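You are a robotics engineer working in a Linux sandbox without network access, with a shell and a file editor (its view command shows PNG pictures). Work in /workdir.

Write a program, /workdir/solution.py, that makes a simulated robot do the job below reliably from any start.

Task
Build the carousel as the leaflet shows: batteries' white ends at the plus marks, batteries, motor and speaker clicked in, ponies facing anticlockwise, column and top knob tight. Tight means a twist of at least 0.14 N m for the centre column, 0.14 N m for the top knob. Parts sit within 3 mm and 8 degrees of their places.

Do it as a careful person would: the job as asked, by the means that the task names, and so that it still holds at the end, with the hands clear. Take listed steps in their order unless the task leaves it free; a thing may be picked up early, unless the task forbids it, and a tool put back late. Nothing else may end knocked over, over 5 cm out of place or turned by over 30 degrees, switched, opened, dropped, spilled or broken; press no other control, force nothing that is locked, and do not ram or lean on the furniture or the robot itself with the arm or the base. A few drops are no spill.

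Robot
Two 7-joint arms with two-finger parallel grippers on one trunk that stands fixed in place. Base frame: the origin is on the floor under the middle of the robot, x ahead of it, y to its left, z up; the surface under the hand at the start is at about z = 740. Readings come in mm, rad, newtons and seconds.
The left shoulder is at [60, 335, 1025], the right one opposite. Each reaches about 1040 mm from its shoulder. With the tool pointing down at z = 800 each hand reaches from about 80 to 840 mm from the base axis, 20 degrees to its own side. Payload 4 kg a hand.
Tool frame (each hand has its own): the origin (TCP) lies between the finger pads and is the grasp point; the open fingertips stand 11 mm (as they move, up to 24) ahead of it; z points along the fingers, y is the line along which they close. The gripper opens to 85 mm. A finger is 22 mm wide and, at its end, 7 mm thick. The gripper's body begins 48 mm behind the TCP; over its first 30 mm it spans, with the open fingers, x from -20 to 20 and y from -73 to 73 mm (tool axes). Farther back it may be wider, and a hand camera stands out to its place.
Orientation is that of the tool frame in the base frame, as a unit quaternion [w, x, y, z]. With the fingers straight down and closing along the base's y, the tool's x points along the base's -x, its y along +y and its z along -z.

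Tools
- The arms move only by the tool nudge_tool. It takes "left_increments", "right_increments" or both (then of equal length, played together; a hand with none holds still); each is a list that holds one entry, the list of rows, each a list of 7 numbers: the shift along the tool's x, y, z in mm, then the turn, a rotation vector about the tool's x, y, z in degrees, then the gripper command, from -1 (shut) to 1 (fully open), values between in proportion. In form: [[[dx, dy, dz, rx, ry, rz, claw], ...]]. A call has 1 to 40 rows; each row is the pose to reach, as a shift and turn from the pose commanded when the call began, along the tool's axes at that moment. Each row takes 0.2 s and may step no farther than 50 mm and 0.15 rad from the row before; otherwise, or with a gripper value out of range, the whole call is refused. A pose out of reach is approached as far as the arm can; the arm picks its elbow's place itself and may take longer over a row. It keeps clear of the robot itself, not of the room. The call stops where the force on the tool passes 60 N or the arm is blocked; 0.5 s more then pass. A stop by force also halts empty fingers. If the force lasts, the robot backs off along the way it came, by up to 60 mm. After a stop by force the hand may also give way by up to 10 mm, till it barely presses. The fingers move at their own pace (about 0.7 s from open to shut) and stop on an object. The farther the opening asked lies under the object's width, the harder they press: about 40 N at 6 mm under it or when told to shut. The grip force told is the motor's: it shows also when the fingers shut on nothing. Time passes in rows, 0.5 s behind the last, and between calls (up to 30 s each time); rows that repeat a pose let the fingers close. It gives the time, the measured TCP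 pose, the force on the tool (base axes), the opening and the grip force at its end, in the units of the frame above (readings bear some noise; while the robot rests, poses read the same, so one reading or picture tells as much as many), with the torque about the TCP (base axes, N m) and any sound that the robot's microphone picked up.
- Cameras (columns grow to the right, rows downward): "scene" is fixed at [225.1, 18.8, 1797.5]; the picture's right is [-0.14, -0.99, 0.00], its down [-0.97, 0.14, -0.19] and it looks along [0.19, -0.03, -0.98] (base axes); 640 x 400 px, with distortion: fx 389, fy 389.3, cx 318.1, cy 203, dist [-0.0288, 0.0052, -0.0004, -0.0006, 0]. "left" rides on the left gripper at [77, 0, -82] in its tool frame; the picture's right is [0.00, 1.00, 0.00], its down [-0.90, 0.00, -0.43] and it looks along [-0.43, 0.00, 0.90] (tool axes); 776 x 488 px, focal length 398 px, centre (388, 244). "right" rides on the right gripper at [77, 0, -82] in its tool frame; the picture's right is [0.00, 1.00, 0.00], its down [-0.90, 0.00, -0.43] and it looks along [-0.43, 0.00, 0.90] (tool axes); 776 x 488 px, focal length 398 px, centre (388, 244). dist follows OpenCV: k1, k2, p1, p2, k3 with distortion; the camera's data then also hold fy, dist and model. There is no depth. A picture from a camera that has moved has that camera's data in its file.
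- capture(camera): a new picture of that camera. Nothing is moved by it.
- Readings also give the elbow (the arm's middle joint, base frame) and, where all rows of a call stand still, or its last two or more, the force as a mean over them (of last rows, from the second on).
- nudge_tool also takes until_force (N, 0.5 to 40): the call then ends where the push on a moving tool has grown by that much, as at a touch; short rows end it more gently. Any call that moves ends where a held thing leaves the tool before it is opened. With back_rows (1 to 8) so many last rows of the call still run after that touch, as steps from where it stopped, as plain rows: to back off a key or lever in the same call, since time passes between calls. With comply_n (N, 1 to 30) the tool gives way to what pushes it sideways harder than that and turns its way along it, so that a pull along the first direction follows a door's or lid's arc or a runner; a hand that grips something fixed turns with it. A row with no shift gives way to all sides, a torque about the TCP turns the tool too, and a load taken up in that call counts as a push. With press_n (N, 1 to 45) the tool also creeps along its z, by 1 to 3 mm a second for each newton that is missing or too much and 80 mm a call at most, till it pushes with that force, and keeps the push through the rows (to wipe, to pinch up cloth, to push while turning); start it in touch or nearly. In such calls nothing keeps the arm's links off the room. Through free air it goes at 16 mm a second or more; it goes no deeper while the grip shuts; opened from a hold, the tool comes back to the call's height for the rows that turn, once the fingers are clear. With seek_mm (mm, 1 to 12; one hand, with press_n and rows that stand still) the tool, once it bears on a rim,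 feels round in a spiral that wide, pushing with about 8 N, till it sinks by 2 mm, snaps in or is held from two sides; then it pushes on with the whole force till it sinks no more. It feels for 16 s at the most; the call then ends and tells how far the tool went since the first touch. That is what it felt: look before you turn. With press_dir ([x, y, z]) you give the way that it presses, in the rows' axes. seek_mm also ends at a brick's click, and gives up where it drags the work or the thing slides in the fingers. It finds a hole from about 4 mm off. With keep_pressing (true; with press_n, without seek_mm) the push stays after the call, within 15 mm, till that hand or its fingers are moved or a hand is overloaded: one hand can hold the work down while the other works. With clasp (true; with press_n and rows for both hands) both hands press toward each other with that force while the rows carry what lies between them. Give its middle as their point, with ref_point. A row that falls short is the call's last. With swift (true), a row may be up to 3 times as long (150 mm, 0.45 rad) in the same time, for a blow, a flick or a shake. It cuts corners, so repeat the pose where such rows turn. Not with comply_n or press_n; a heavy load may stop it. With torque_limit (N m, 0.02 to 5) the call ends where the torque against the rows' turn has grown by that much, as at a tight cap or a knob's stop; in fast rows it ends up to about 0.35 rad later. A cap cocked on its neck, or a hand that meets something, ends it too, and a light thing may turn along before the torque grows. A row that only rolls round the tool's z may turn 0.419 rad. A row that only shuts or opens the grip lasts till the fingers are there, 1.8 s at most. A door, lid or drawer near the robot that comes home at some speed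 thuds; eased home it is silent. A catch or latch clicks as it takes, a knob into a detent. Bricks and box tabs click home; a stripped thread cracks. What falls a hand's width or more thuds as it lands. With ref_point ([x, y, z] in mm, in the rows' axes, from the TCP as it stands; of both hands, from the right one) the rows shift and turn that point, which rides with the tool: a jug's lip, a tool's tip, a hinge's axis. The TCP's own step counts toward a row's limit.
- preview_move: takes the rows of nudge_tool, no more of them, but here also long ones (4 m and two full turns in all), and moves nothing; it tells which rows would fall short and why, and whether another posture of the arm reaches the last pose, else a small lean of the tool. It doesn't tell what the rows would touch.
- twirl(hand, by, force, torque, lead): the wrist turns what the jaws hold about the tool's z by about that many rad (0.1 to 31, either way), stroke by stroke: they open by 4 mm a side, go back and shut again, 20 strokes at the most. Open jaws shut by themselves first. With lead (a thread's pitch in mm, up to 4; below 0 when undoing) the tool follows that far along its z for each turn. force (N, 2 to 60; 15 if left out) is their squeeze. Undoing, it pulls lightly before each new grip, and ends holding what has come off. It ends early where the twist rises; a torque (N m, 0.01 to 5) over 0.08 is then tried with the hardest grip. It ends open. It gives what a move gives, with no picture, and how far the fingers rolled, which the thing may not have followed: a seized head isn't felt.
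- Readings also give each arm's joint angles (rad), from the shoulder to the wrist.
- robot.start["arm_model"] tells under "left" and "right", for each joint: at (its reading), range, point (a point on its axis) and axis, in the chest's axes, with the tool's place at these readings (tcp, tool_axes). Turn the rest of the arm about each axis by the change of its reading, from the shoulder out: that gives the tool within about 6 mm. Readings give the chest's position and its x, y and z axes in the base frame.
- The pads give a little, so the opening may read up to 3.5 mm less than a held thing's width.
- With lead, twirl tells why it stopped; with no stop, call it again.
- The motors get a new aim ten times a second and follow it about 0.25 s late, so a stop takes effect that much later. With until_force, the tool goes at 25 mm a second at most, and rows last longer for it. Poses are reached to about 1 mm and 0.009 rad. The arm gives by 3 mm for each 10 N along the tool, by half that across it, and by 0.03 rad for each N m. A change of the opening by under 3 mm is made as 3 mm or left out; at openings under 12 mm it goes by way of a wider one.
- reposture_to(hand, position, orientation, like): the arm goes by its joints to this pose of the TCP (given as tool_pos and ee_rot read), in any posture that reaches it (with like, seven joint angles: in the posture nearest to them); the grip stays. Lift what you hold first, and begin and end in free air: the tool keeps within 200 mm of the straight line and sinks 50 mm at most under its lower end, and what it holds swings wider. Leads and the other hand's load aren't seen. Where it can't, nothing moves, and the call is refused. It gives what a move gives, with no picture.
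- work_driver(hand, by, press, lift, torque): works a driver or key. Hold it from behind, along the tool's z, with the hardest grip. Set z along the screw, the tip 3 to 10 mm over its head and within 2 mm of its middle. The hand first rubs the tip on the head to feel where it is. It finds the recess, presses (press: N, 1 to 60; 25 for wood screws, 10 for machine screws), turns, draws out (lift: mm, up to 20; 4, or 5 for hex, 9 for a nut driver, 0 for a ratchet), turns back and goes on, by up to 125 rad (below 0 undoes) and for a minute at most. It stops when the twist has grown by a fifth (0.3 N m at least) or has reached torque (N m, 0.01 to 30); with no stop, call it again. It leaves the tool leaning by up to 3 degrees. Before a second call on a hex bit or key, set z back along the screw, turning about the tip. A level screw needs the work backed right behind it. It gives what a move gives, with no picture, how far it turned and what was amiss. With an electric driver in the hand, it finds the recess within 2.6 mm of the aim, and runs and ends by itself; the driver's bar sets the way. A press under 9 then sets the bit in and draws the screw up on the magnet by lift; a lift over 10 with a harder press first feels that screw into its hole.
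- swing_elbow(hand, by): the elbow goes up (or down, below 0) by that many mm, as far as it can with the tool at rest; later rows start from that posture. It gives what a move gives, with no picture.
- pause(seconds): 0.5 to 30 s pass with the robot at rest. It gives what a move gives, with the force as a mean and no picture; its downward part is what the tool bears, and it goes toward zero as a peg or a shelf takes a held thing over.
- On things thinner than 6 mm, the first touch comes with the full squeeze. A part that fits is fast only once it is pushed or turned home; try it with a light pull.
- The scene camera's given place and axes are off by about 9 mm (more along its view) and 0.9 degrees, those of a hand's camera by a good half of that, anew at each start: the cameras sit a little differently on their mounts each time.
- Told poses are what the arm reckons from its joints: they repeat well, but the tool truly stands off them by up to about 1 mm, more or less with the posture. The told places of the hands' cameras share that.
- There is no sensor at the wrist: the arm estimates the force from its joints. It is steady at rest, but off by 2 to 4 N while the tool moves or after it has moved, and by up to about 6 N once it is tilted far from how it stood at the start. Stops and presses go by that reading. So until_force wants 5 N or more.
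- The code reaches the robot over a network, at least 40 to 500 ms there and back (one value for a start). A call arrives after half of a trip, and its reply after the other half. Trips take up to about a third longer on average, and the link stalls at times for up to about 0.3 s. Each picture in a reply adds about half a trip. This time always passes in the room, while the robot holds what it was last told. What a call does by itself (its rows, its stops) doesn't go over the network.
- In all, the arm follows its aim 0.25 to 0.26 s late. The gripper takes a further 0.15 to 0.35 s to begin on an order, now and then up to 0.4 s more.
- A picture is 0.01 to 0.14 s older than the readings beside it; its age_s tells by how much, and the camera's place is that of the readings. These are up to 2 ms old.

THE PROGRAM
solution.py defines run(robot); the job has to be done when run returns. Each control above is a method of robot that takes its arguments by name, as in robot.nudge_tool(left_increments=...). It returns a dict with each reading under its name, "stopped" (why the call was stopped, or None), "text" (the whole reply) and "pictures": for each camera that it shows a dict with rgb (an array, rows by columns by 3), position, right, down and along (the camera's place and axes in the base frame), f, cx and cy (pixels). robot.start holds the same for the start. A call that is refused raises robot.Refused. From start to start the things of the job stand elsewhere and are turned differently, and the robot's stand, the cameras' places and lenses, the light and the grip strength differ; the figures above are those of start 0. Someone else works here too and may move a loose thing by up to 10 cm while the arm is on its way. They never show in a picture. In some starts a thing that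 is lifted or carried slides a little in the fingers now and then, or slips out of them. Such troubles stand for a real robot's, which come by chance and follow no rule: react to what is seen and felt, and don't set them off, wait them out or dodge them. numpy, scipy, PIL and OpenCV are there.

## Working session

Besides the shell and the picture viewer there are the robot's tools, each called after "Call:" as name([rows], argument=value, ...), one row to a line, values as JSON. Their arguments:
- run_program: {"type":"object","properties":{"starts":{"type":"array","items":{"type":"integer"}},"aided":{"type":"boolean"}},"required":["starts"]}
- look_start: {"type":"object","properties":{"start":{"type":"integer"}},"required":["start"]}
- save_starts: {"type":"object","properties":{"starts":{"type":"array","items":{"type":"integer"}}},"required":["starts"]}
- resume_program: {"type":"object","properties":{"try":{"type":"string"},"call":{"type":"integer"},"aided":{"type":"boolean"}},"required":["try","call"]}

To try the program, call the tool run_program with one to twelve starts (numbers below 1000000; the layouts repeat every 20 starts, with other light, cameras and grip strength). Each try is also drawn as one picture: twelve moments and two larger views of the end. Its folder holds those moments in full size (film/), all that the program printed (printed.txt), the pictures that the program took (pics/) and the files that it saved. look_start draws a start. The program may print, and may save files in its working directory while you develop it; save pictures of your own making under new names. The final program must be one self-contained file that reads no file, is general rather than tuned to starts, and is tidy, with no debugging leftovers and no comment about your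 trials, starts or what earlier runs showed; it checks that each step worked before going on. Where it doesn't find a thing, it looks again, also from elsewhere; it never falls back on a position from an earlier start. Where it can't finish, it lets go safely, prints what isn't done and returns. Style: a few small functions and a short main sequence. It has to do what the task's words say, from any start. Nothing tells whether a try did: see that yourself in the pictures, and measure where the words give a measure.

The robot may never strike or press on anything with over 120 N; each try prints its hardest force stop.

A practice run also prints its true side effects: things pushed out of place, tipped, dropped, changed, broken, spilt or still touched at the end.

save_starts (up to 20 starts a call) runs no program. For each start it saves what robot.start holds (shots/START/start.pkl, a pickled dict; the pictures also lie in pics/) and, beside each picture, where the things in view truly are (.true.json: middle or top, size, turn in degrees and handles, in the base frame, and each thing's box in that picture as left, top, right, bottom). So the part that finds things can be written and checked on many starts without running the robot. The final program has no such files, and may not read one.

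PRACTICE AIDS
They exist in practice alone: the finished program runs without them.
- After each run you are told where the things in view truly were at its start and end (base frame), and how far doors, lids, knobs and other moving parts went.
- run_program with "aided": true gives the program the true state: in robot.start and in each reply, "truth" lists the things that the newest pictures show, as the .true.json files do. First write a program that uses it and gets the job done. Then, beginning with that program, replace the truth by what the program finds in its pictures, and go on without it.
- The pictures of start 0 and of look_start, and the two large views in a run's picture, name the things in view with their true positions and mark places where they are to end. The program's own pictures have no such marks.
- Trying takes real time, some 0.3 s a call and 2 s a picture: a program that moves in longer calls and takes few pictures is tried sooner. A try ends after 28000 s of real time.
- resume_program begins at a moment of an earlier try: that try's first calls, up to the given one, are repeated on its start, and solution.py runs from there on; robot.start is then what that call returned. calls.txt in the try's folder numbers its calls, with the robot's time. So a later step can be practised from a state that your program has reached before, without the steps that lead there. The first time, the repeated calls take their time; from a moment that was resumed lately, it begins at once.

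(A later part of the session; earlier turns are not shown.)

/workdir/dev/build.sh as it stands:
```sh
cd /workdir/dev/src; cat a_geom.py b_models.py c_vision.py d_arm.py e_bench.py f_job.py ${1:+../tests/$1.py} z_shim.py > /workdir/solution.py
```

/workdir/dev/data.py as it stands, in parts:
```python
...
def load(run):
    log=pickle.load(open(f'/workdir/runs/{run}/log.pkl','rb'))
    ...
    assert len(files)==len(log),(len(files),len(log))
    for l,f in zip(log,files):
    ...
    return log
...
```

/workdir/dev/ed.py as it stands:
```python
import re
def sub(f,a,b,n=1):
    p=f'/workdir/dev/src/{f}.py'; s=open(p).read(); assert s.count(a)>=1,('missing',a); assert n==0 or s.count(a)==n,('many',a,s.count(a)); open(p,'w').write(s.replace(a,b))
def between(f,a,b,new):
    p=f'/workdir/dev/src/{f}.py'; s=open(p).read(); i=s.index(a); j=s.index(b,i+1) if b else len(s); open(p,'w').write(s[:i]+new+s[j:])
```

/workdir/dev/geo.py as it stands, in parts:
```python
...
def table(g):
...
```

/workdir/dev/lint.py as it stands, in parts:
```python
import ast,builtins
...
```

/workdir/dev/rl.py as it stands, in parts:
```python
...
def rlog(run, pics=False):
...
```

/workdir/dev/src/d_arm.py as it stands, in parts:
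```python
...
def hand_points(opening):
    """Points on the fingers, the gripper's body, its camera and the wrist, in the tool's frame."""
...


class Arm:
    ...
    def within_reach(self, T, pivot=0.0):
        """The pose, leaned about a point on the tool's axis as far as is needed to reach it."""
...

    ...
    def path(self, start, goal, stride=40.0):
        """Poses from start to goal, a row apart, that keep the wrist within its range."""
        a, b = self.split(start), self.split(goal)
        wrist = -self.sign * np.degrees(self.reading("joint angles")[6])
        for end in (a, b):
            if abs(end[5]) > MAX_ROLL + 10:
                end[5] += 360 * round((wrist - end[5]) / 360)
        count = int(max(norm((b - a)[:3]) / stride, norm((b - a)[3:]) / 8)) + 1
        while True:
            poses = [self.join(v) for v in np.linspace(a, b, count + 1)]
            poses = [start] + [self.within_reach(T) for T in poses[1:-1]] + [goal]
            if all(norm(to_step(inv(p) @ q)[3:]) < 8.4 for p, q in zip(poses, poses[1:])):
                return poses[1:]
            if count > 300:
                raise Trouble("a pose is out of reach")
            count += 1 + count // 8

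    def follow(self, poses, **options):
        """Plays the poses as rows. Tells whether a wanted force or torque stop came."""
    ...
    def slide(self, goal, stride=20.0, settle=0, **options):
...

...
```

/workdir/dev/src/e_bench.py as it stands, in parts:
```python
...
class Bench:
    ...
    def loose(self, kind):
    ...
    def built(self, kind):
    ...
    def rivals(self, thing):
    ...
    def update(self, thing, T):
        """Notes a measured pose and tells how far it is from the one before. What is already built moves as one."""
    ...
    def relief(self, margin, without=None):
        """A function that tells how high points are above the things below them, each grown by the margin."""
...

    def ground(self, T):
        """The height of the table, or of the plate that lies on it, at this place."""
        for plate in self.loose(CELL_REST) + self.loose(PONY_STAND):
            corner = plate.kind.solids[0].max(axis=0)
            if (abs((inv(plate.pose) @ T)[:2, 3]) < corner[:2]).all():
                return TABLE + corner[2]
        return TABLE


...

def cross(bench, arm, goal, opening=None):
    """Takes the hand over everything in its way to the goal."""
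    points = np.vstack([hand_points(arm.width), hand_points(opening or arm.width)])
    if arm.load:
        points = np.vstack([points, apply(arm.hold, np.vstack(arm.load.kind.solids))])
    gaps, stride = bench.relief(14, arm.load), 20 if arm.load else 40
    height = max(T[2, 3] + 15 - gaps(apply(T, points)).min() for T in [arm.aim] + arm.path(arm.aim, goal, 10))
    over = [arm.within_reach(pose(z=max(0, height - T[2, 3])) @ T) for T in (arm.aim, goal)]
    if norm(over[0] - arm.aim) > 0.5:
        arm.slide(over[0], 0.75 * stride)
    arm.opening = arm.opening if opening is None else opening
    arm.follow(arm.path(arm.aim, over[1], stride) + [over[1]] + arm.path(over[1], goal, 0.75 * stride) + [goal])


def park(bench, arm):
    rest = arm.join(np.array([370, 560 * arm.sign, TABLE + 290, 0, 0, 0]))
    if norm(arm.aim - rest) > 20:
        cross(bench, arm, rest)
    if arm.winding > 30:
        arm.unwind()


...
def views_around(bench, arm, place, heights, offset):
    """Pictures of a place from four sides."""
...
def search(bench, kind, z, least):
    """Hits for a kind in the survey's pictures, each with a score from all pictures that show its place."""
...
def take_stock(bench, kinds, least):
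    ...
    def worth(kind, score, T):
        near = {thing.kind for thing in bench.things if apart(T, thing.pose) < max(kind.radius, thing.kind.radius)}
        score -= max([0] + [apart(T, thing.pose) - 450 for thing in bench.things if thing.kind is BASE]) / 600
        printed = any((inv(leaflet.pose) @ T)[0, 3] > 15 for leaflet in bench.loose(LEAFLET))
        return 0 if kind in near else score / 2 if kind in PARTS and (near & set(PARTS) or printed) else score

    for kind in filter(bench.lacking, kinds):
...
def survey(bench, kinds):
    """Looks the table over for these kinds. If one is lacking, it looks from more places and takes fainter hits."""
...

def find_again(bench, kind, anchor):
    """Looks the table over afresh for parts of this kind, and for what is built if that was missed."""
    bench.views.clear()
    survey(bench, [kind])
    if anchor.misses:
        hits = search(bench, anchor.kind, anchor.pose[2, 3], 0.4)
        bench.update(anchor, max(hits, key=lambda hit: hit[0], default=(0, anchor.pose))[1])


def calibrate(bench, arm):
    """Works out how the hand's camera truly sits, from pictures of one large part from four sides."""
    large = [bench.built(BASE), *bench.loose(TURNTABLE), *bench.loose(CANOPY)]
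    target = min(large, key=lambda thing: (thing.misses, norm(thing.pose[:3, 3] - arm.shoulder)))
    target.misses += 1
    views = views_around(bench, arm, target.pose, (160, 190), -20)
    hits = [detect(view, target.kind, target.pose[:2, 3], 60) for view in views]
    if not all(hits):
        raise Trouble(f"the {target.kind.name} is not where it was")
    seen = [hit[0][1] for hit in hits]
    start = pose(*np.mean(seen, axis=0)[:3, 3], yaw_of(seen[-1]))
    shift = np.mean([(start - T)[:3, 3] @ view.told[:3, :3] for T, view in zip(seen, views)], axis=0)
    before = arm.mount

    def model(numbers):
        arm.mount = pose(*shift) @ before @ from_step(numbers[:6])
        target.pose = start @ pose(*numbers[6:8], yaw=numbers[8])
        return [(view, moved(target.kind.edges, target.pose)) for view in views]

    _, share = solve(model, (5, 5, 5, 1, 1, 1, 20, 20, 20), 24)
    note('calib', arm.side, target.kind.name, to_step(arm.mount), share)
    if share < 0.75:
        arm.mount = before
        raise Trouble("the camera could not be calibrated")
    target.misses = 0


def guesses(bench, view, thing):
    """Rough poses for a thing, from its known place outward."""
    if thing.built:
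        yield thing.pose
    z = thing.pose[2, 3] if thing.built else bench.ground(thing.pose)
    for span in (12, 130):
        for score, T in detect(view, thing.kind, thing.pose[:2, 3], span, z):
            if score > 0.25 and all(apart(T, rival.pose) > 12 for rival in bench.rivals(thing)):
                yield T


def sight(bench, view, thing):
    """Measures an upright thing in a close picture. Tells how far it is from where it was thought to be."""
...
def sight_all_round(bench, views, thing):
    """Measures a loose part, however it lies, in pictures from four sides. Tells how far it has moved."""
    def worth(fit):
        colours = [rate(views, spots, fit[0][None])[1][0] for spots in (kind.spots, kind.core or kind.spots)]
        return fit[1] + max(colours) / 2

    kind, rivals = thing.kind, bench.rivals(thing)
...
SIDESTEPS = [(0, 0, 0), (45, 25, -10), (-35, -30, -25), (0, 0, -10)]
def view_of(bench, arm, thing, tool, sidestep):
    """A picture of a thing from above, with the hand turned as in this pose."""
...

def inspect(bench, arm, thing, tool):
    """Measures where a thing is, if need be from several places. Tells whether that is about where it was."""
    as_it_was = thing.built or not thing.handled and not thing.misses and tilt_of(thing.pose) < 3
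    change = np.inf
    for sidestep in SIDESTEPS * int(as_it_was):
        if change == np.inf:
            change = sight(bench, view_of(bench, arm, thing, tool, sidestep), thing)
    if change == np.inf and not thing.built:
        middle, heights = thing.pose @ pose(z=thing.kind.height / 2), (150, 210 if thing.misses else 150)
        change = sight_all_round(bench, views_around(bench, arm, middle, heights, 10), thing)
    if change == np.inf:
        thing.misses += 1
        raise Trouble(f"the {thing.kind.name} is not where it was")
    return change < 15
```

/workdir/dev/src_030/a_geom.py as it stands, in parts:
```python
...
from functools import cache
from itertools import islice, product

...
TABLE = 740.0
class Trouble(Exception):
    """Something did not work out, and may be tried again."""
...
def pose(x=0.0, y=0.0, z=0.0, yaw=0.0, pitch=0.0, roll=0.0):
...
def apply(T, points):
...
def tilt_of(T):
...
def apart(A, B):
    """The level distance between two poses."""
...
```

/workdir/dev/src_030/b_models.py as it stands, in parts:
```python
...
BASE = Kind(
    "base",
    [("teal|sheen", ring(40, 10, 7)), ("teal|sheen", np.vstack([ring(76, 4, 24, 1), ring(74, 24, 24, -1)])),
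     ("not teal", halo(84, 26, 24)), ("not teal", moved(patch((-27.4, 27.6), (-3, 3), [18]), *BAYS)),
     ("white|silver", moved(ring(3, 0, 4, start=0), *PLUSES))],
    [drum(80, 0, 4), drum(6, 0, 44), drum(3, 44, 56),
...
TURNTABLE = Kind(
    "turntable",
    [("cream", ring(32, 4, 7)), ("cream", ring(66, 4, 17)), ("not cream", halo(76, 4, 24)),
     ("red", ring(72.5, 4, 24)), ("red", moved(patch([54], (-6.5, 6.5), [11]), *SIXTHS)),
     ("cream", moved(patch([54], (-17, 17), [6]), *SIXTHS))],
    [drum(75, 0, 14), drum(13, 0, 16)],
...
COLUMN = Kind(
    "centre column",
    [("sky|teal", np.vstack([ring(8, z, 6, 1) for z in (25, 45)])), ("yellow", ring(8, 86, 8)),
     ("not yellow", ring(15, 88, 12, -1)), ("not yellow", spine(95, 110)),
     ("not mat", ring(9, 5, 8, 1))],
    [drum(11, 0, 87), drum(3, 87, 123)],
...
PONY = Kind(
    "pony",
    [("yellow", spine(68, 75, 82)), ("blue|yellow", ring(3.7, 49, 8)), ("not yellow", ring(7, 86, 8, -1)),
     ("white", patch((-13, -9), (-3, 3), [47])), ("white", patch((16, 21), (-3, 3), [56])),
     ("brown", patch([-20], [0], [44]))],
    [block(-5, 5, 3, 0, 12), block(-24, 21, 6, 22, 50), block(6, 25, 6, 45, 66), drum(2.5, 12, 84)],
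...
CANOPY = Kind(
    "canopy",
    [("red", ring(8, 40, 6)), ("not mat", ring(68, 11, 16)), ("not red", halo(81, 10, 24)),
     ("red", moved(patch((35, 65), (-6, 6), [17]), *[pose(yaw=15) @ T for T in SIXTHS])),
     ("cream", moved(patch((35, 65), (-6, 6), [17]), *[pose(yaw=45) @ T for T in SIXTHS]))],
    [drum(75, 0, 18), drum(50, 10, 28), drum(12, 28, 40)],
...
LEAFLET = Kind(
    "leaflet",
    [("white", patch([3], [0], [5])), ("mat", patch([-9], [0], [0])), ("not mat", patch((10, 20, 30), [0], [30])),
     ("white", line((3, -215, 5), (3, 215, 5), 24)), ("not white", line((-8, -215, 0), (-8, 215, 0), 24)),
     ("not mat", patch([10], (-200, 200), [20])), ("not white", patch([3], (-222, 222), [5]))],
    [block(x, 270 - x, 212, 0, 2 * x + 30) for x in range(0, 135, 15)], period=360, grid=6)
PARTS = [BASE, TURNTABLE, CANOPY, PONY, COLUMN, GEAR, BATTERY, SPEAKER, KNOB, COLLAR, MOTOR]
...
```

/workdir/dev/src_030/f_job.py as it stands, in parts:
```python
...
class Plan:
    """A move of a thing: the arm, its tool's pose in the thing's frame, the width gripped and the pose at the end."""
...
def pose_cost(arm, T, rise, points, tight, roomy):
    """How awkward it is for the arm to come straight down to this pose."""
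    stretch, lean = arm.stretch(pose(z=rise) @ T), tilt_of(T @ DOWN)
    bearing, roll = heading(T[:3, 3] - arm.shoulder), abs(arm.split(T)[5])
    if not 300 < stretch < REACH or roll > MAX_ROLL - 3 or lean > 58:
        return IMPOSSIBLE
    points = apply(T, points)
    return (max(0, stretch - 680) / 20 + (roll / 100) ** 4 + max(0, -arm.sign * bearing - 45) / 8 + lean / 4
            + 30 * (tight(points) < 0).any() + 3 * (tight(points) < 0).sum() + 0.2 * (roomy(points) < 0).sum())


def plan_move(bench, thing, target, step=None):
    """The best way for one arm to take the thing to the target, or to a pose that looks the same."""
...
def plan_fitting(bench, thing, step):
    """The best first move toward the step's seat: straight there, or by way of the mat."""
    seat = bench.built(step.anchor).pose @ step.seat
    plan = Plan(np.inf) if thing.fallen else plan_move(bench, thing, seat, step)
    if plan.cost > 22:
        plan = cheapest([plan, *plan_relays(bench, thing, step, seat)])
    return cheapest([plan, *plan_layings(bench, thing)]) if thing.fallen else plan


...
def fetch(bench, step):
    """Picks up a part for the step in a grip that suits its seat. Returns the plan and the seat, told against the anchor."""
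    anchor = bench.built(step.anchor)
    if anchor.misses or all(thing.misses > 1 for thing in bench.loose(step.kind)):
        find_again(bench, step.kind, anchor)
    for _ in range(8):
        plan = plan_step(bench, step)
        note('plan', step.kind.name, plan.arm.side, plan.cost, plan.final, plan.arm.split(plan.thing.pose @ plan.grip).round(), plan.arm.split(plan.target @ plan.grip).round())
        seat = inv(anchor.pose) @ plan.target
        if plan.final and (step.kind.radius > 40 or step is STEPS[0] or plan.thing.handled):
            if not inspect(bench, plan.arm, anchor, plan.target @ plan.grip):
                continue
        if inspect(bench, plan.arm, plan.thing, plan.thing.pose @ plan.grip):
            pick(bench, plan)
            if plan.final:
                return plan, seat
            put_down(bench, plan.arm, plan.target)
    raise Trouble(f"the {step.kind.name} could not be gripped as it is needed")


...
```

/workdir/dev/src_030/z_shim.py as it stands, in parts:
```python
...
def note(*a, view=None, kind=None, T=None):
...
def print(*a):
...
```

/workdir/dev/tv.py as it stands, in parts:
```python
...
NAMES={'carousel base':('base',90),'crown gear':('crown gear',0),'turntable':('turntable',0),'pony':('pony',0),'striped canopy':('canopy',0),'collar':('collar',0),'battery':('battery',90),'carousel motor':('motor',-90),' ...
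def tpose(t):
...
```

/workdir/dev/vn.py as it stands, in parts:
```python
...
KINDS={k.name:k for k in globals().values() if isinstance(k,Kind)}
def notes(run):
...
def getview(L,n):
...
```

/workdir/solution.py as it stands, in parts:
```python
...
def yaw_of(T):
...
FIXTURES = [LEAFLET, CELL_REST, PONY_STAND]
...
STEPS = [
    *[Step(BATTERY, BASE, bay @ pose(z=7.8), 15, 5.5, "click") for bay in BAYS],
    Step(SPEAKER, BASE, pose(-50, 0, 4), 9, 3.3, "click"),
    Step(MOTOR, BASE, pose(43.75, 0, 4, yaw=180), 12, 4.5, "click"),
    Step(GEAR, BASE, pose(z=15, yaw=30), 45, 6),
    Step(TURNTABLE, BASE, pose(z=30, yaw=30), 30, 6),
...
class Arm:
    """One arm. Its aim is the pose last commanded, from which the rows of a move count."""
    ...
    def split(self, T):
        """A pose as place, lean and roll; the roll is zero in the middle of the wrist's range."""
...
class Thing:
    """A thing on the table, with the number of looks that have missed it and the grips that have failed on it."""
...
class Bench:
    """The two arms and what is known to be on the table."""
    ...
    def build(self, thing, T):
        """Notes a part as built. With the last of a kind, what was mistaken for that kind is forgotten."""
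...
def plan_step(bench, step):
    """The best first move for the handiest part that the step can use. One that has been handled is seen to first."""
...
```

```bash
cd /workdir/dev; python --version; cat > /tmp/e.py <<'E'
from ed import *
sub('a_geom','from itertools import islice, product','from itertools import islice, pairwise, product')
sub('d_arm','for p, q in zip(poses, poses[1:])):','for p, q in pairwise(poses)):')
between('e_bench','def cross(bench','def park(bench','''def lifted(bench, arm, way, opening):
    """The way, raised over everything on the table. A part is lifted late and lowered early, so that it stays low."""
    points = np.vstack([hand_points(arm.width), hand_points(opening)])
    if arm.load:
        points = np.vstack([points, apply(arm.hold, np.vstack(arm.load.kind.solids))])
    gaps = bench.relief(14, arm.load)
    needs = [max(T[2, 3] + 15 - gaps(apply(T, points)).min() for T in [a] + arm.path(a, b, 10))
             for a, b in pairwise(way)]
    for k, T in enumerate(way):
        height = min(max(needs[:k + 1]), max(needs[max(0, k - 1):])) if arm.load else max(*needs, T[2, 3])
        yield arm.within_reach(pose(z=height - T[2, 3]) @ T)


def cross(bench, arm, goal, opening=None):
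    """Takes the hand up, across and down to the goal."""
    stride = 20 if arm.load else 40
    way = list(lifted(bench, arm, [arm.aim] + arm.path(arm.aim, goal, stride - 2), opening or arm.width))
    if way[0][2, 3] > arm.aim[2, 3] + 0.5:
        arm.slide(way[0], 0.75 * stride)
    arm.opening = opening or arm.opening
    across = [T for a, b in pairwise([arm.aim] + way[1:]) for T in arm.path(a, b, stride)]
    arm.follow(across + [way[-1]] + arm.path(way[-1], goal, 0.75 * stride) + [goal])


''')
sub('e_bench','''    def ground(self, T):''','''    def on_leaflet(self, T, half_width=215):
        """Tells whether a pose lies on or behind the leaflet, whose pictures look like parts."""
        places = [(inv(leaflet.pose) @ T)[:2, 3] for leaflet in self.loose(LEAFLET)]
        return any(x > -3 and abs(y) < half_width for x, y in places)

    def ground(self, T):''')
sub('e_bench','''        printed = any((inv(leaflet.pose) @ T)[0, 3] > 15 for leaflet in bench.loose(LEAFLET))
        return 0 if kind in near else score / 2 if kind in PARTS and (near & set(PARTS) or printed) else score
''','''        if kind in near or bench.on_leaflet(T):
            return 0
        return score / 2 if kind in PARTS and (near & set(PARTS) or bench.on_leaflet(T, np.inf)) else score
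''')
sub('e_bench','''            if score > 0.25 and all(apart(T, rival.pose) > 12 for rival in bench.rivals(thing)):
''','''            taken = any(apart(T, rival.pose) < 12 for rival in bench.rivals(thing))
            if score > 0.25 and not taken and not bench.on_leaflet(T):
''')
sub('e_bench','''        return fit[1] + max(colours) / 2
''','''        return 0 if bench.on_leaflet(fit[0] @ pose(z=kind.height / 2)) else fit[1] + max(colours) / 2
''')
between('e_bench','def inspect(bench',None,'''def look_all_round(bench, arm, thing):
    middle, heights = thing.pose @ pose(z=thing.kind.height / 2), (150, 210 if thing.misses else 150)
    return sight_all_round(bench, views_around(bench, arm, middle, heights, 10), thing)


def inspect(bench, arm, thing, tool):
    """Measures where a thing is, if need be from several places. Tells whether that is about where it was."""
    as_it_was = thing.built or not thing.handled and not thing.misses and tilt_of(thing.pose) < 3
    change = np.inf
    for sidestep in SIDESTEPS * int(as_it_was):
        if change == np.inf:
            change = sight(bench, view_of(bench, arm, thing, tool, sidestep), thing)
    if change == np.inf and not thing.built:
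        change = look_all_round(bench, arm, thing)
    if change == np.inf:
        thing.misses += 1
        raise Trouble(f"the {thing.kind.name} is not where it was")
    return change < 15


def find_again(bench, kind, anchor):
    """Looks for parts of this kind that were let go of, and over the whole table if they or the anchor are lost."""
    for thing in bench.loose(kind):
        if thing.handled and thing.misses < 2:
            arm = min(bench.arms, key=lambda arm: norm(thing.pose[:3, 3] - arm.shoulder))
            if look_all_round(bench, arm, thing) == np.inf:
                thing.misses += 1
    if anchor.misses or all(thing.misses > 1 for thing in bench.loose(kind)):
        bench.views.clear()
        survey(bench, [kind])
    if anchor.misses:
        hits = search(bench, anchor.kind, anchor.pose[2, 3], 0.4)
        bench.update(anchor, max(hits, key=lambda hit: hit[0], default=(0, anchor.pose))[1])


''')
s=open('src/e_bench.py').read(); i=s.index('def find_again'); j=s.index('def calibrate'); open('src/e_bench.py','w').write(s[:i]+s[j:])
sub('f_job','''    """The best first move toward the step's seat: straight there, or by way of the mat."""
    seat = bench.built(step.anchor).pose @ step.seat
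    plan = Plan(np.inf) if thing.fallen else plan_move(bench, thing, seat, step)
''','''    """The best first move toward the step's seat: straight there, or by way of the mat."""
    seat = bench.built(step.anchor).pose @ step.seat
    hides_seat = thing.kind.radius > 40 and apart(thing.pose, seat) < 100
    plan = Plan(np.inf) if thing.fallen or hides_seat else plan_move(bench, thing, seat, step)
''')
sub('f_job','+ 3 * (tight(points) < 0).sum() +','+ 3 * min(30, (tight(points) < 0).sum()) +')
E
PYTHONPATH=. python /tmp/e.py; grep -n "PARTS + FIXTURES\|COLUMN, LEAFLET" src/*; grep -h "found leaflet\|found collar" ../runs/0[23][0-9]_*/notes.txt | awk '$1<50' | tail -40
```

```text
Python 3.13.15
src/f_job.py:362:    survey(bench, [BASE, TURNTABLE, CANOPY, COLUMN, LEAFLET])
src/f_job.py:366:    survey(bench, PARTS + FIXTURES)
  22 found leaflet 0.93 [806.16 -27.51]
  39 found collar 0.80 [ 570.19 -436.69]
  39 found leaflet 0.91 [808.2  -21.43]
  22 found leaflet 0.81 [811.44 104.02]
  39 found collar 0.97 [524.59  84.52]
  39 found leaflet 0.86 [808.33 104.42]
  22 found leaflet 0.73 [827.75 141.87]
  39 found collar 0.95 [ 819.21 -197.06]
  39 found leaflet 0.82 [829.53 142.55]
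  22 found leaflet 0.81 [810.92 100.55]
  39 found collar 0.89 [524.7   84.57]
  39 found leaflet 0.89 [809.6   99.38]
  22 found leaflet 0.85 [772.7 116.6]
  39 found collar 0.96 [ 499.98 -245.63]
  39 found leaflet 0.90 [775.1 119.4]
  22 found leaflet 0.80 [692.64 236.18]
  39 found collar 0.92 [ 450.92 -161.25]
  39 found leaflet 0.82 [686.85 239.56]
  22 found leaflet 0.68 [ 872.41 -202.2 ]
  39 found collar 0.96 [ 784.34 -328.08]
  39 found leaflet 0.71 [ 868.12 -210.84]
  22 found leaflet 0.82 [762.4  -67.89]
  39 found collar 0.98 [ 467.67 -148.78]
  39 found leaflet 0.89 [756.76 -70.06]
  24 found leaflet 0.90 [723.84 172.64]
  41 found collar 0.98 [456.99  31.77]
  41 found leaflet 0.89 [723.4  179.66]
  23 found leaflet 0.90 [741.57 -79.85]
  40 found collar 0.98 [ 520.23 -262.18]
  40 found leaflet 0.90 [737.88 -83.6 ]
  22 found leaflet 0.93 [782.18 -54.27]
  24 found leaflet 0.81 [811.02 100.62]
  41 found collar 0.89 [525.77  84.18]
  41 found leaflet 0.81 [809.95 107.64]
  23 found leaflet 0.78 [668.75 -23.97]
  40 found collar 0.84 [ 289.   -307.64]
  40 found leaflet 0.86 [669.08 -24.13]
  23 found leaflet 0.91 [733.89 -42.9 ]
  40 found collar 0.94 [ 334.55 -164.34]
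  40 found leaflet 0.91 [732.17 -45.33]
```

```bash
cd /workdir/dev; cat > /tmp/e.py <<'E'
from ed import *
sub('f_job','''    if anchor.misses or all(thing.misses > 1 for thing in bench.loose(step.kind)):
        find_again(bench, step.kind, anchor)
''','''    find_again(bench, step.kind, anchor)
''')
E
PYTHONPATH=. python /tmp/e.py; cat > tests/drop.py <<'E'


_pick = pick; _D = dict(count={}, left=None, arm=None, rng=None)
def pick(bench, plan):
    _D['left'] = None
    _pick(bench, plan)
    thing = plan.thing; kind = thing.kind
    if _D['rng'] is None: _D['rng'] = np.random.default_rng(int(abs(bench.home[1, 3]) * 100))
    if not getattr(thing, 'dropped', 0) and _D['count'].get(kind, 0) < (4 if kind is PONY else 1) and kind.name in DROP_KINDS and (kind.count == 1 or _D['rng'].random() < 0.67):
        _D['count'][kind] = _D['count'].get(kind, 0) + 1; thing.dropped = 1
        rows = apart(thing.pose, plan.target) / 18 + (plan.target[2, 3] - TABLE) / 15 + (10 if kind is PONY else 4)
        _D['left'], _D['arm'] = int(_D['rng'].uniform(0, rows)), plan.arm
class _Dropper:
    def __init__(s, robot): s.r = robot
    def __getattr__(s, name): return getattr(s.r, name)
    def nudge_tool(s, **kw):
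        arm = _D['arm']
        if _D['left'] is None or not arm.load or list(kw) != [arm.side + '_increments']: return s.r.nudge_tool(**kw)
        key = arm.side + '_increments'; rows = kw[key][0]; k = _D['left']
        if k >= len(rows):
            _D['left'] -= len(rows); return s.r.nudge_tool(**kw)
        _D['left'] = None; rows = [list(r) for r in (rows + [rows[-1]] * 5)[:k + 5]]
        for r in rows[k:]: r[6] = max(14, arm.width + 8) / 42.5 - 1
        note('TESTDROP', arm.load.kind.name)
        s.r.nudge_tool(**{key: [rows]})
        return s.r.nudge_tool(**{key: [[[0, 0, 0, 0, 0, 0, -1]]]})
_persist = persist
def persist(bench, action, *arguments):
    try: return _persist(bench, action, *arguments)
    except Failure as f:
        print('STEP FAILED', f); _D['fails'] = _D.get('fails', 0) + 1
        if _D['fails'] > 1 or action is not fit_part or arguments[0].kind in (TURNTABLE, CANOPY, COLUMN): raise
_run0 = run
def run(robot): _run0(_Dropper(robot))
DROP_KINDS = [k.name for k in PARTS if k is not BASE]

E
sh build.sh; cat t_pre.py | head -30; cat replay.py | head -40
```

```text
from vn import *
def tool(r,s): return frame(Rotation.from_quat(np.roll(r[s+'_ee_rot'],-1)),r[s+'_tool_pos'])
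E=[]
for run in sorted(sum([glob.glob('/workdir/runs/'+g) for g in sys.argv[1].split(',')],[])):
    run=run.split('/')[-1]; L=rlog(run)
    for l in open(f'/workdir/runs/{run}/notes.txt'):
        if ' insert ' not in l: continue
        i=int(l.split()[0]); s=[k for k in L[i][1] if 'incr' in k][0].split('_')[0]; out=[]
        for j in (i-3,i-1):
            if L[j][0]!='nudge_tool': continue
            goal=tool([x for x in L[:j] if s+'_tool_pos' in x[2]][-1][2],s)@from_step(np.array(L[j][1][s+'_increments'][0][-1][:6]))
            out.append(to_step(inv(goal)@tool(L[j][2],s)))
        E.append(out[-1])
        if len(sys.argv)>2 and sys.argv[2] in l: print(run,l[:30],l.split()[-1],*out)
E=np.array(E); print(len(E),E.mean(0),E.std(0),abs(E).max(0))
# replay.py run : runs solution.py against the logged replies of a run
from rl import *
import sys, resource, time, cProfile, pstats
os.makedirs('/tmp/fake',exist_ok=True); os.chdir('/tmp/fake')
exec(compile(open(sys.argv[2] if len(sys.argv)>2 else '/workdir/solution.py').read(),'sol','exec'))
L=rlog(sys.argv[1])
class Replay:
    class Refused(Exception): pass
    def __init__(s): s.start=L[0][2]; s.i=0
    def __getattr__(s,name):
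        def call(**kw):
            s.i+=1; n,k,r=L[s.i]; assert n==name,(s.i,n,name)
            return dict(r,pictures={c:dict(p,rgb=rgb(p)) for c,p in r['pictures'].items()}) if n=='capture' else r
        return call
pr=cProfile.Profile(); pr.enable()
try: run(Replay())
except (AssertionError,IndexError) as e: _print('diverged',e)
pr.disable(); pstats.Stats(pr).sort_stats('cumtime').print_stats(32); _print(resource.getrusage(0).ru_maxrss/1e3,'MB')
```

```bash
cd /workdir/dev; cat > t_leaf.py <<'E'
from vn import *
os.chdir('/tmp/fake')
exec(open('/workdir/solution.py').read()); print=_print
seen=set()
for d in sorted(glob.glob('/workdir/runs/0[23]*'),reverse=True):
    run=os.path.basename(d); lay=int(run.split('start')[1])%20
    if lay in seen or run[:3] in ('028','029'): continue
    try: L=rlog(run); N=notes(run); n0=N[0]
    except Exception: continue
    seen.add(lay)
    mm={L[n[1]][1]['camera']:n for n in N}
    caps=[i for i,x in enumerate(L) if x[0]=='capture'][:10]
    V=[getview(L,('',i,*mm.get(L[i][1]['camera'],n0)[2:4],80,0,0)) for i in caps]
    b=Bench(types.SimpleNamespace(start=L[0][2])); b.views=dict(enumerate(V))
    s,T=max(search(b,LEAFLET,TABLE,0.5),key=lambda h:h[0])
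    P=[(apply(inv(T),t['centre'])[:2].round(),t['name']) for t in L[0][2]['truth'] if t['name'] in NAMES]
    print(run,lay,round(s,2),T[:2,3].round(),round(yaw_of(T)),[p for p in P if p[0][0]>-45])
E
timeout 550 python t_leaf.py
```

```text
030_start59 19 0.92 [733. -33.] -1 []
030_start57 17 0.86 [669. -24.] 2 []
030_start49 9 0.81 [810. 108.] 1 []
030_start48 8 0.93 [783. -60.] 2 []
030_start40 0 0.9 [738. -84.] -1 []
030_start105 5 0.89 [723. 180.] 1 []
027_start56 16 0.88 [757. -68.] -2 []
027_start54 14 0.73 [ 868. -211.] 2 []
027_start53 13 0.82 [687. 240.] -7 [(array([ -32., -328.]), 'striped canopy'), (array([ -32., -463.]), 'centre column')]
027_start50 10 0.9 [775. 119.] -1 []
027_start46 6 0.82 [830. 143.] 3 [(array([ -26., -339.]), 'collar')]
026_start18 18 0.92 [808. -21.] 8 []
026_start15 15 0.92 [756. 103.] -1 []
026_start12 12 0.91 [760.  68.] -1 []
024_start11 11 0.84 [ 671. -170.] 2 [(array([-42., 419.]), 'turntable')]
020_start7 7 0.93 [717. -34.] -7 []
020_start4 4 0.93 [734.  50.] 0 []
020_start2 2 0.91 [799. -76.] 0 []
```

```bash
cd /workdir/dev; cat > t_way.py <<'E'
from vn import *
os.chdir('/tmp/fake')
exec(open('/workdir/solution.py').read()); print=_print; KINDS={k.name:k for k in PARTS+FIXTURES}
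L=rlog('030_start57')
b=Bench(types.SimpleNamespace(start=L[0][2]))
b.things=[Thing(KINDS[NAMES[t['name']][0]],tpose(t)[1]) for t in L[0][2]['truth'] if t['name'] in NAMES]
base=b.loose(BASE)[0]; base.built=True
def follow(s,poses,**o):
    print('call',[tuple(s.split(T)[[0,1,2,5]].round().astype(int).tolist()) for T in poses]); s.aim=poses[-1]
Arm.follow=follow
for step in STEPS:
    if not b.loose(step.kind): continue
    p=plan_step(b,step); a=p.arm; a.load=p.thing; a.hold=inv(p.grip); a.aim=pose(z=22)@p.thing.pose@p.grip; a.reply=dict(a.reply); a.reply[a.side+'_grip_width']=p.width
    print(step.kind.name,a.side,a.aim[:3,3]); t=time.time()
    cross(b,a,pose(z=step.entry+12)@p.target@p.grip); a.load=None; print('   %.2fs'%(time.time()-t))
    b.build(p.thing,p.target)
E
python t_way.py | cut -c1-900
```

```text
battery right [349.   51.  789.2]
call [(349, 51, 794, -59)]
call [(366, 52, 794, -52), (382, 54, 794, -44), (399, 55, 794, -37), (415, 56, 794, -29), (424, 57, 801, -26), (432, 58, 808, -22), (449, 59, 808, -14), (465, 60, 808, -7), (482, 62, 808, 1), (498, 63, 808, 8), (507, 64, 823, 12), (515, 64, 838, 15), (532, 66, 838, 23), (548, 67, 838, 30), (565, 68, 835, 38), (581, 70, 835, 45), (598, 71, 835, 53), (598, 71, 835, 53), (598, 71, 824, 53), (598, 71, 813, 53), (598, 71, 802, 53), (598, 71, 802, 53)]
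   0.03s
battery left [ 277.  -144.   789.2]
call [(288, -134, 782, 93), (299, -124, 782, 85), (311, -113, 782, 77), (322, -103, 782, 70), (333, -93, 782, 62), (344, -83, 782, 55), (355, -72, 782, 47), (367, -62, 782, 39), (372, -57, 790, 35), (378, -52, 797, 32), (389, -42, 797, 24), (400, -31, 797, 16), (411, -21, 797, 9), (422, -11, 797, 1), (434, -1, 797, -7), (445, 10, 799, -14), (456, 20, 808, -22), (467, 30, 808, -29), (478, 40, 808, -37), (490, 51, 808, -45), (501, 61, 808, -52), (512, 71, 808, -60), (512, 71, 808, -60), (512, 71, 802, -60), (512, 71, 802, -60)]
   0.04s
speaker left [412.   56.  792.7]
call [(420, 60, 799, -7), (428, 63, 805, -11), (444, 70, 812, -18), (460, 78, 812, -25), (476, 85, 812, -32), (491, 92, 812, -39), (507, 99, 812, -46), (523, 107, 812, -53), (539, 114, 812, -60), (555, 121, 812, -67), (555, 121, 812, -67), (555, 121, 804, -67), (555, 121, 796, -67), (555, 121, 796, -67)]
   0.02s
motor right [423.91 -23.7  792.2 ]
call [(440, -17, 785, 48), (448, -13, 798, 48), (457, -10, 811, 49), (473, -3, 811, 50), (489, 4, 811, 50), (506, 10, 811, 51), (522, 17, 811, 52), (530, 21, 818, 52), (539, 24, 825, 53), (555, 31, 825, 53), (555, 31, 825, 53), (555, 31, 812, 53), (555, 31, 798, 53), (555, 31, 798, 53)]
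   0.02s
crown gear right [ 477.  -344.   793.2]
call [(480, -327, 786, -1), (484, -309, 786, -2), (487, -292, 786, -3), (490, -275, 786, -4), (492, -266, 795, -4), (493, -258, 804, -5), (495, -249, 809, -5), (496, -240, 814, -6), (500, -223, 814, -7), (501, -214, 820, -8), (503, -206, 826, -8), (506, -188, 826, -9), (510, -171, 826, -10), (513, -154, 826, -11), (516, -136, 826, -12), (519, -119, 826, -13), (522, -102, 826, -14), (526, -85, 826, -15), (529, -67, 826, -16), (532, -50, 826, -17), (536, -33, 826, -18), (539, -15, 826, -19), (542, 2, 826, -20), (544, 10, 834, -21), (545, 19, 842, -21), (548, 36, 842, -22), (552, 54, 842, -23), (555, 71, 842, -24), (555, 71, 842, -24), (555, 71, 843, -24), (555, 71, 843, -24)]
   0.05s
turntable left [570.  329.  793.2]
call [(569, 312, 786, 7), (568, 295, 786, 5), (567, 277, 786, 3), (566, 260, 786, 2), (566, 252, 799, 1), (565, 243, 812, 0), (564, 226, 812, -2), (563, 209, 812, -3), (562, 191, 812, -5), (562, 183, 827, -6), (561, 174, 842, -7), (560, 157, 842, -9), (559, 140, 842, -10), (558, 123, 842, -12), (557, 105, 842, -14), (556, 88, 842, -15), (555, 71, 842, -17), (555, 71, 842, -17), (555, 71, 843, -17), (555, 71, 843, -17)]
   0.03s
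centre column right [ 630.  -300.   848.2]
call [(627, -283, 841, 6), (623, -266, 841, 6), (620, -249, 841, 6), (618, -241, 850, 6), (616, -233, 859, 6), (613, -216, 859, 6), (610, -199, 869, 6), (606, -182, 869, 6), (603, -165, 869, 6), (599, -148, 869, 6), (596, -131, 869, 6), (592, -114, 869, 6), (589, -98, 869, 6), (586, -81, 869, 6), (582, -64, 869, 6), (579, -47, 869, 6), (577, -39, 877, 6), (575, -30, 885, 6), (572, -13, 885, 6), (569, 4, 885, 6), (565, 20, 887, 6), (562, 37, 897, 6), (558, 54, 897, 6), (555, 71, 897, 6), (555, 71, 897, 6), (555, 71, 898, 6), (555, 71, 898, 6)]
   0.05s
pony left [407.  332.  859.2]
call [(407, 332, 870, 10), (407, 332, 880, 10)]
call [(410, 324, 897, 11), (413, 316, 914, 12), (416, 308, 925, 12), (419, 299, 936, 13), (425, 283, 936, 14), (430, 267, 936, 15), (436, 250, 936, 17), (439, 242, 927, 17), (442, 234, 918, 18), (448, 218, 918, 19), (454, 202, 918, 21), (457, 193, 907, 21), (460, 185, 896, 22), (466, 169, 891, 23), (472, 153, 891, 24), (478, 136, 891, 26), (483, 120, 891, 27), (489, 104, 891, 28), (495, 87, 891, 29), (501, 71, 891, 31), (501, 71, 891, 31), (501, 71, 892, 31), (501, 71, 892, 31)]
   0.04s
pony left [357.  323.  859.2]
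call [(357, 323, 870, 12), (357, 323, 880, 12)]
call [(361, 316, 897, 14), (366, 308, 914, 16), (374, 293, 914, 20), (383, 278, 914, 24), (391, 263, 918, 28), (400, 248, 918, 32), (404, 241, 927, 35), (408, 233, 936, 37), (417, 218, 936, 41), (425, 203, 936, 45), (434, 189, 936, 49), (442, 174, 936, 53), (451, 159, 936, 57), (460, 144, 936, 61), (468, 129, 936, 65), (477, 114, 943, 69), (481, 106, 954, 71), (485, 99, 965, 73), (494, 84, 965, 77), (502, 69, 965, 81), (511, 54, 965, 85), (519, 39, 965, 89), (524, 32, 956, 91), (528, 24, 947, 93), (528, 24, 947, 93), (528, 24, 933, 93), (528, 24, 920, 93), (528, 24, 906, 93), (528, 24, 892, 93), (528, 24, 892, 93)]
   0.05s
pony right [429.  202.  859.2]
call [(438, 192, 847, -38), (447, 181, 847, -30), (456, 171, 847, -22), (465, 160, 851, -15), (470, 155, 862, -11), (474, 150, 873, -7), (478, 144, 882, -3), (483, 139, 891, 1), (488, 134, 900, 4), (492, 129, 909, 8), (496, 124, 920, 12), (501, 118, 931, 16), (506, 113, 945, 20), (510, 108, 958, 24), (514, 103, 976, 28), (519, 97, 994, 31), (524, 92, 1005, 35), (528, 87, 1016, 39), (537, 77, 1016, 47), (546, 66, 1016, 55), (555, 56, 1016, 62), (564, 45, 1016, 70), (568, 40, 998, 74), (573, 35, 980, 78), (576, 31, 962, 80), (579, 28, 944, 83), (582, 24, 925, 85), (582, 24, 925, 85), (582, 24, 914, 85), (582, 24, 903, 85), (582, 24, 892, 85), (582, 24, 892, 85)]
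   0.04s
pony left [380.  193.  859.2]
call [(390, 187, 847, -124), (401, 182, 847, -116), (411, 176, 847, -108), (422, 171, 847, -100), (432, 165, 847, -92), (442, 160, 847, -84), (453, 154, 847, -77), (458, 151, 858, -73), (463, 149, 869, -69), (474, 143, 873, -61), (479, 140, 882, -57), (484, 138, 891, -53), (494, 132, 891, -45), (500, 129, 900, -42), (505, 126, 909, -38), (515, 121, 909, -30), (526, 115, 909, -22), (536, 110, 912, -14), (538, 109, 929, -13), (540, 108, 945, -11), (542, 106, 961, -9), (544, 105, 978, -8), (547, 104, 994, -6), (557, 99, 994, 1), (567, 93, 994, 9), (578, 88, 994, 17), (588, 82, 994, 25), (593, 79, 976, 29), (599, 77, 958, 33), (604, 74, 942, 37), (609, 71, 925, 41), (609, 71, 925, 41), (609, 71, 914, 41), (609, 71, 903, 41), (609, 71, 892, 41), (609, 71, 892, 41)]
   0.05s
pony left [418.  267.  859.2]
call [(428, 258, 847, 14), (437, 249, 847, 7), (447, 241, 847, 0), (457, 232, 847, -7), (466, 223, 847, -14), (476, 214, 847, -21), (486, 206, 847, -28), (495, 197, 847, -35), (505, 188, 847, -42), (514, 179, 847, -49), (519, 175, 860, -52), (524, 170, 873, -56), (529, 166, 882, -59), (534, 162, 891, -63), (543, 153, 891, -70), (553, 144, 891, -77), (563, 135, 891, -84), (568, 131, 908, -87), (572, 127, 925, -91), (582, 118, 925, -98), (582, 118, 925, -98), (582, 118, 914, -98), (582, 118, 903, -98), (582, 118, 892, -98), (582, 118, 892, -98)]
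   0.05s
pony left [369.  258.  859.2]
call [(376, 252, 853, 21), (382, 246, 847, 19), (396, 235, 847, 14), (409, 223, 847, 9), (422, 211, 847, 4), (435, 200, 847, -1), (448, 188, 847, -6), (462, 176, 847, -11), (475, 165, 847, -16), (479, 161, 862, -17), (484, 157, 877, -19), (488, 153, 891, -21), (502, 141, 891, -25), (508, 135, 908, -28), (515, 129, 925, -30), (528, 118, 925, -35), (528, 118, 925, -35), (528, 118, 914, -35), (528, 118, 903, -35), (528, 118, 892, -35), (528, 118, 892, -35)]
   0.03s
canopy right [ 540.  -154.   816.2]
call [(541, -139, 809, 3), (542, -124, 809, 2), (542, -116, 822, 2), (543, -109, 835, 2), (543, -105, 854, 1), (544, -102, 872, 1), (544, -98, 891, 1), (544, -94, 909, 1), (544, -86, 918, 0), (545, -79, 927, 0), (546, -64, 927, -1), (547, -49, 927, -2), (547, -44, 944, -2), (548, -39, 961, -3), (548, -34, 978, -3), (549, -19, 978, -4), (550, -4, 978, -5), (551, 11, 978, -6), (552, 26, 978, -7), (553, 41, 968, -8), (554, 48, 959, -8), (554, 56, 950, -9), (555, 71, 950, -9), (555, 71, 950, -9), (555, 71, 962, -9), (555, 71, 962, -9)]
   0.04s
collar left [ 291.  -309.   788.2]
call [(300, -295, 781, 5), (310, -282, 781, 5), (319, -268, 781, 4), (329, -255, 781, 4), (338, -241, 781, 4), (348, -228, 781, 3), (357, -214, 781, 3), (366, -200, 781, 3), (376, -187, 781, 3), (385, -173, 781, 2), (395, -160, 781, 2), (404, -146, 781, 2), (414, -133, 781, 2), (423, -119, 781, 1), (432, -105, 781, 1), (442, -92, 781, 1), (451, -78, 781, 1), (454, -74, 795, 1), (458, -69, 809, 1), (461, -65, 823, 0), (465, -58, 833, 0), (470, -51, 843, 0), (475, -44, 856, 0), (480, -38, 868, 0), (483, -33, 883, 0), (486, -29, 897, 0), (489, -24, 911, 0), (498, -10, 913, -1), (508, 3, 921, -1), (517, 17, 921, -1), (522, 24, 935, -1), (527, 30, 948, -1), (536, 44, 950,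 -2), (546, 57, 950, -2), (555, 71, 950, -2), (555, 71, 950, -2), (555, 71, 952, -2), (555, 71, 952, -2)]
   0.06s
```

```bash
cd /workdir/dev; cat > /tmp/e.py <<'E'
from ed import *
sub('e_bench','''    for k, T in enumerate(way):
''','''    needs = np.maximum(needs, min(way[0][2, 3], way[-1][2, 3]))
    for k, T in enumerate(way):
''')
E
PYTHONPATH=. python /tmp/e.py; sh build.sh drop; python lint.py; rm -rf src_031; cp -r src src_031
```

```text
undefined set()
unused {'__getattr__', '_', '_tb', 'debug_hold'}
long [312, 332, 343, 598, 628, 1204, 1245, 1444, 1494, 1533, 1572, 1588]
```

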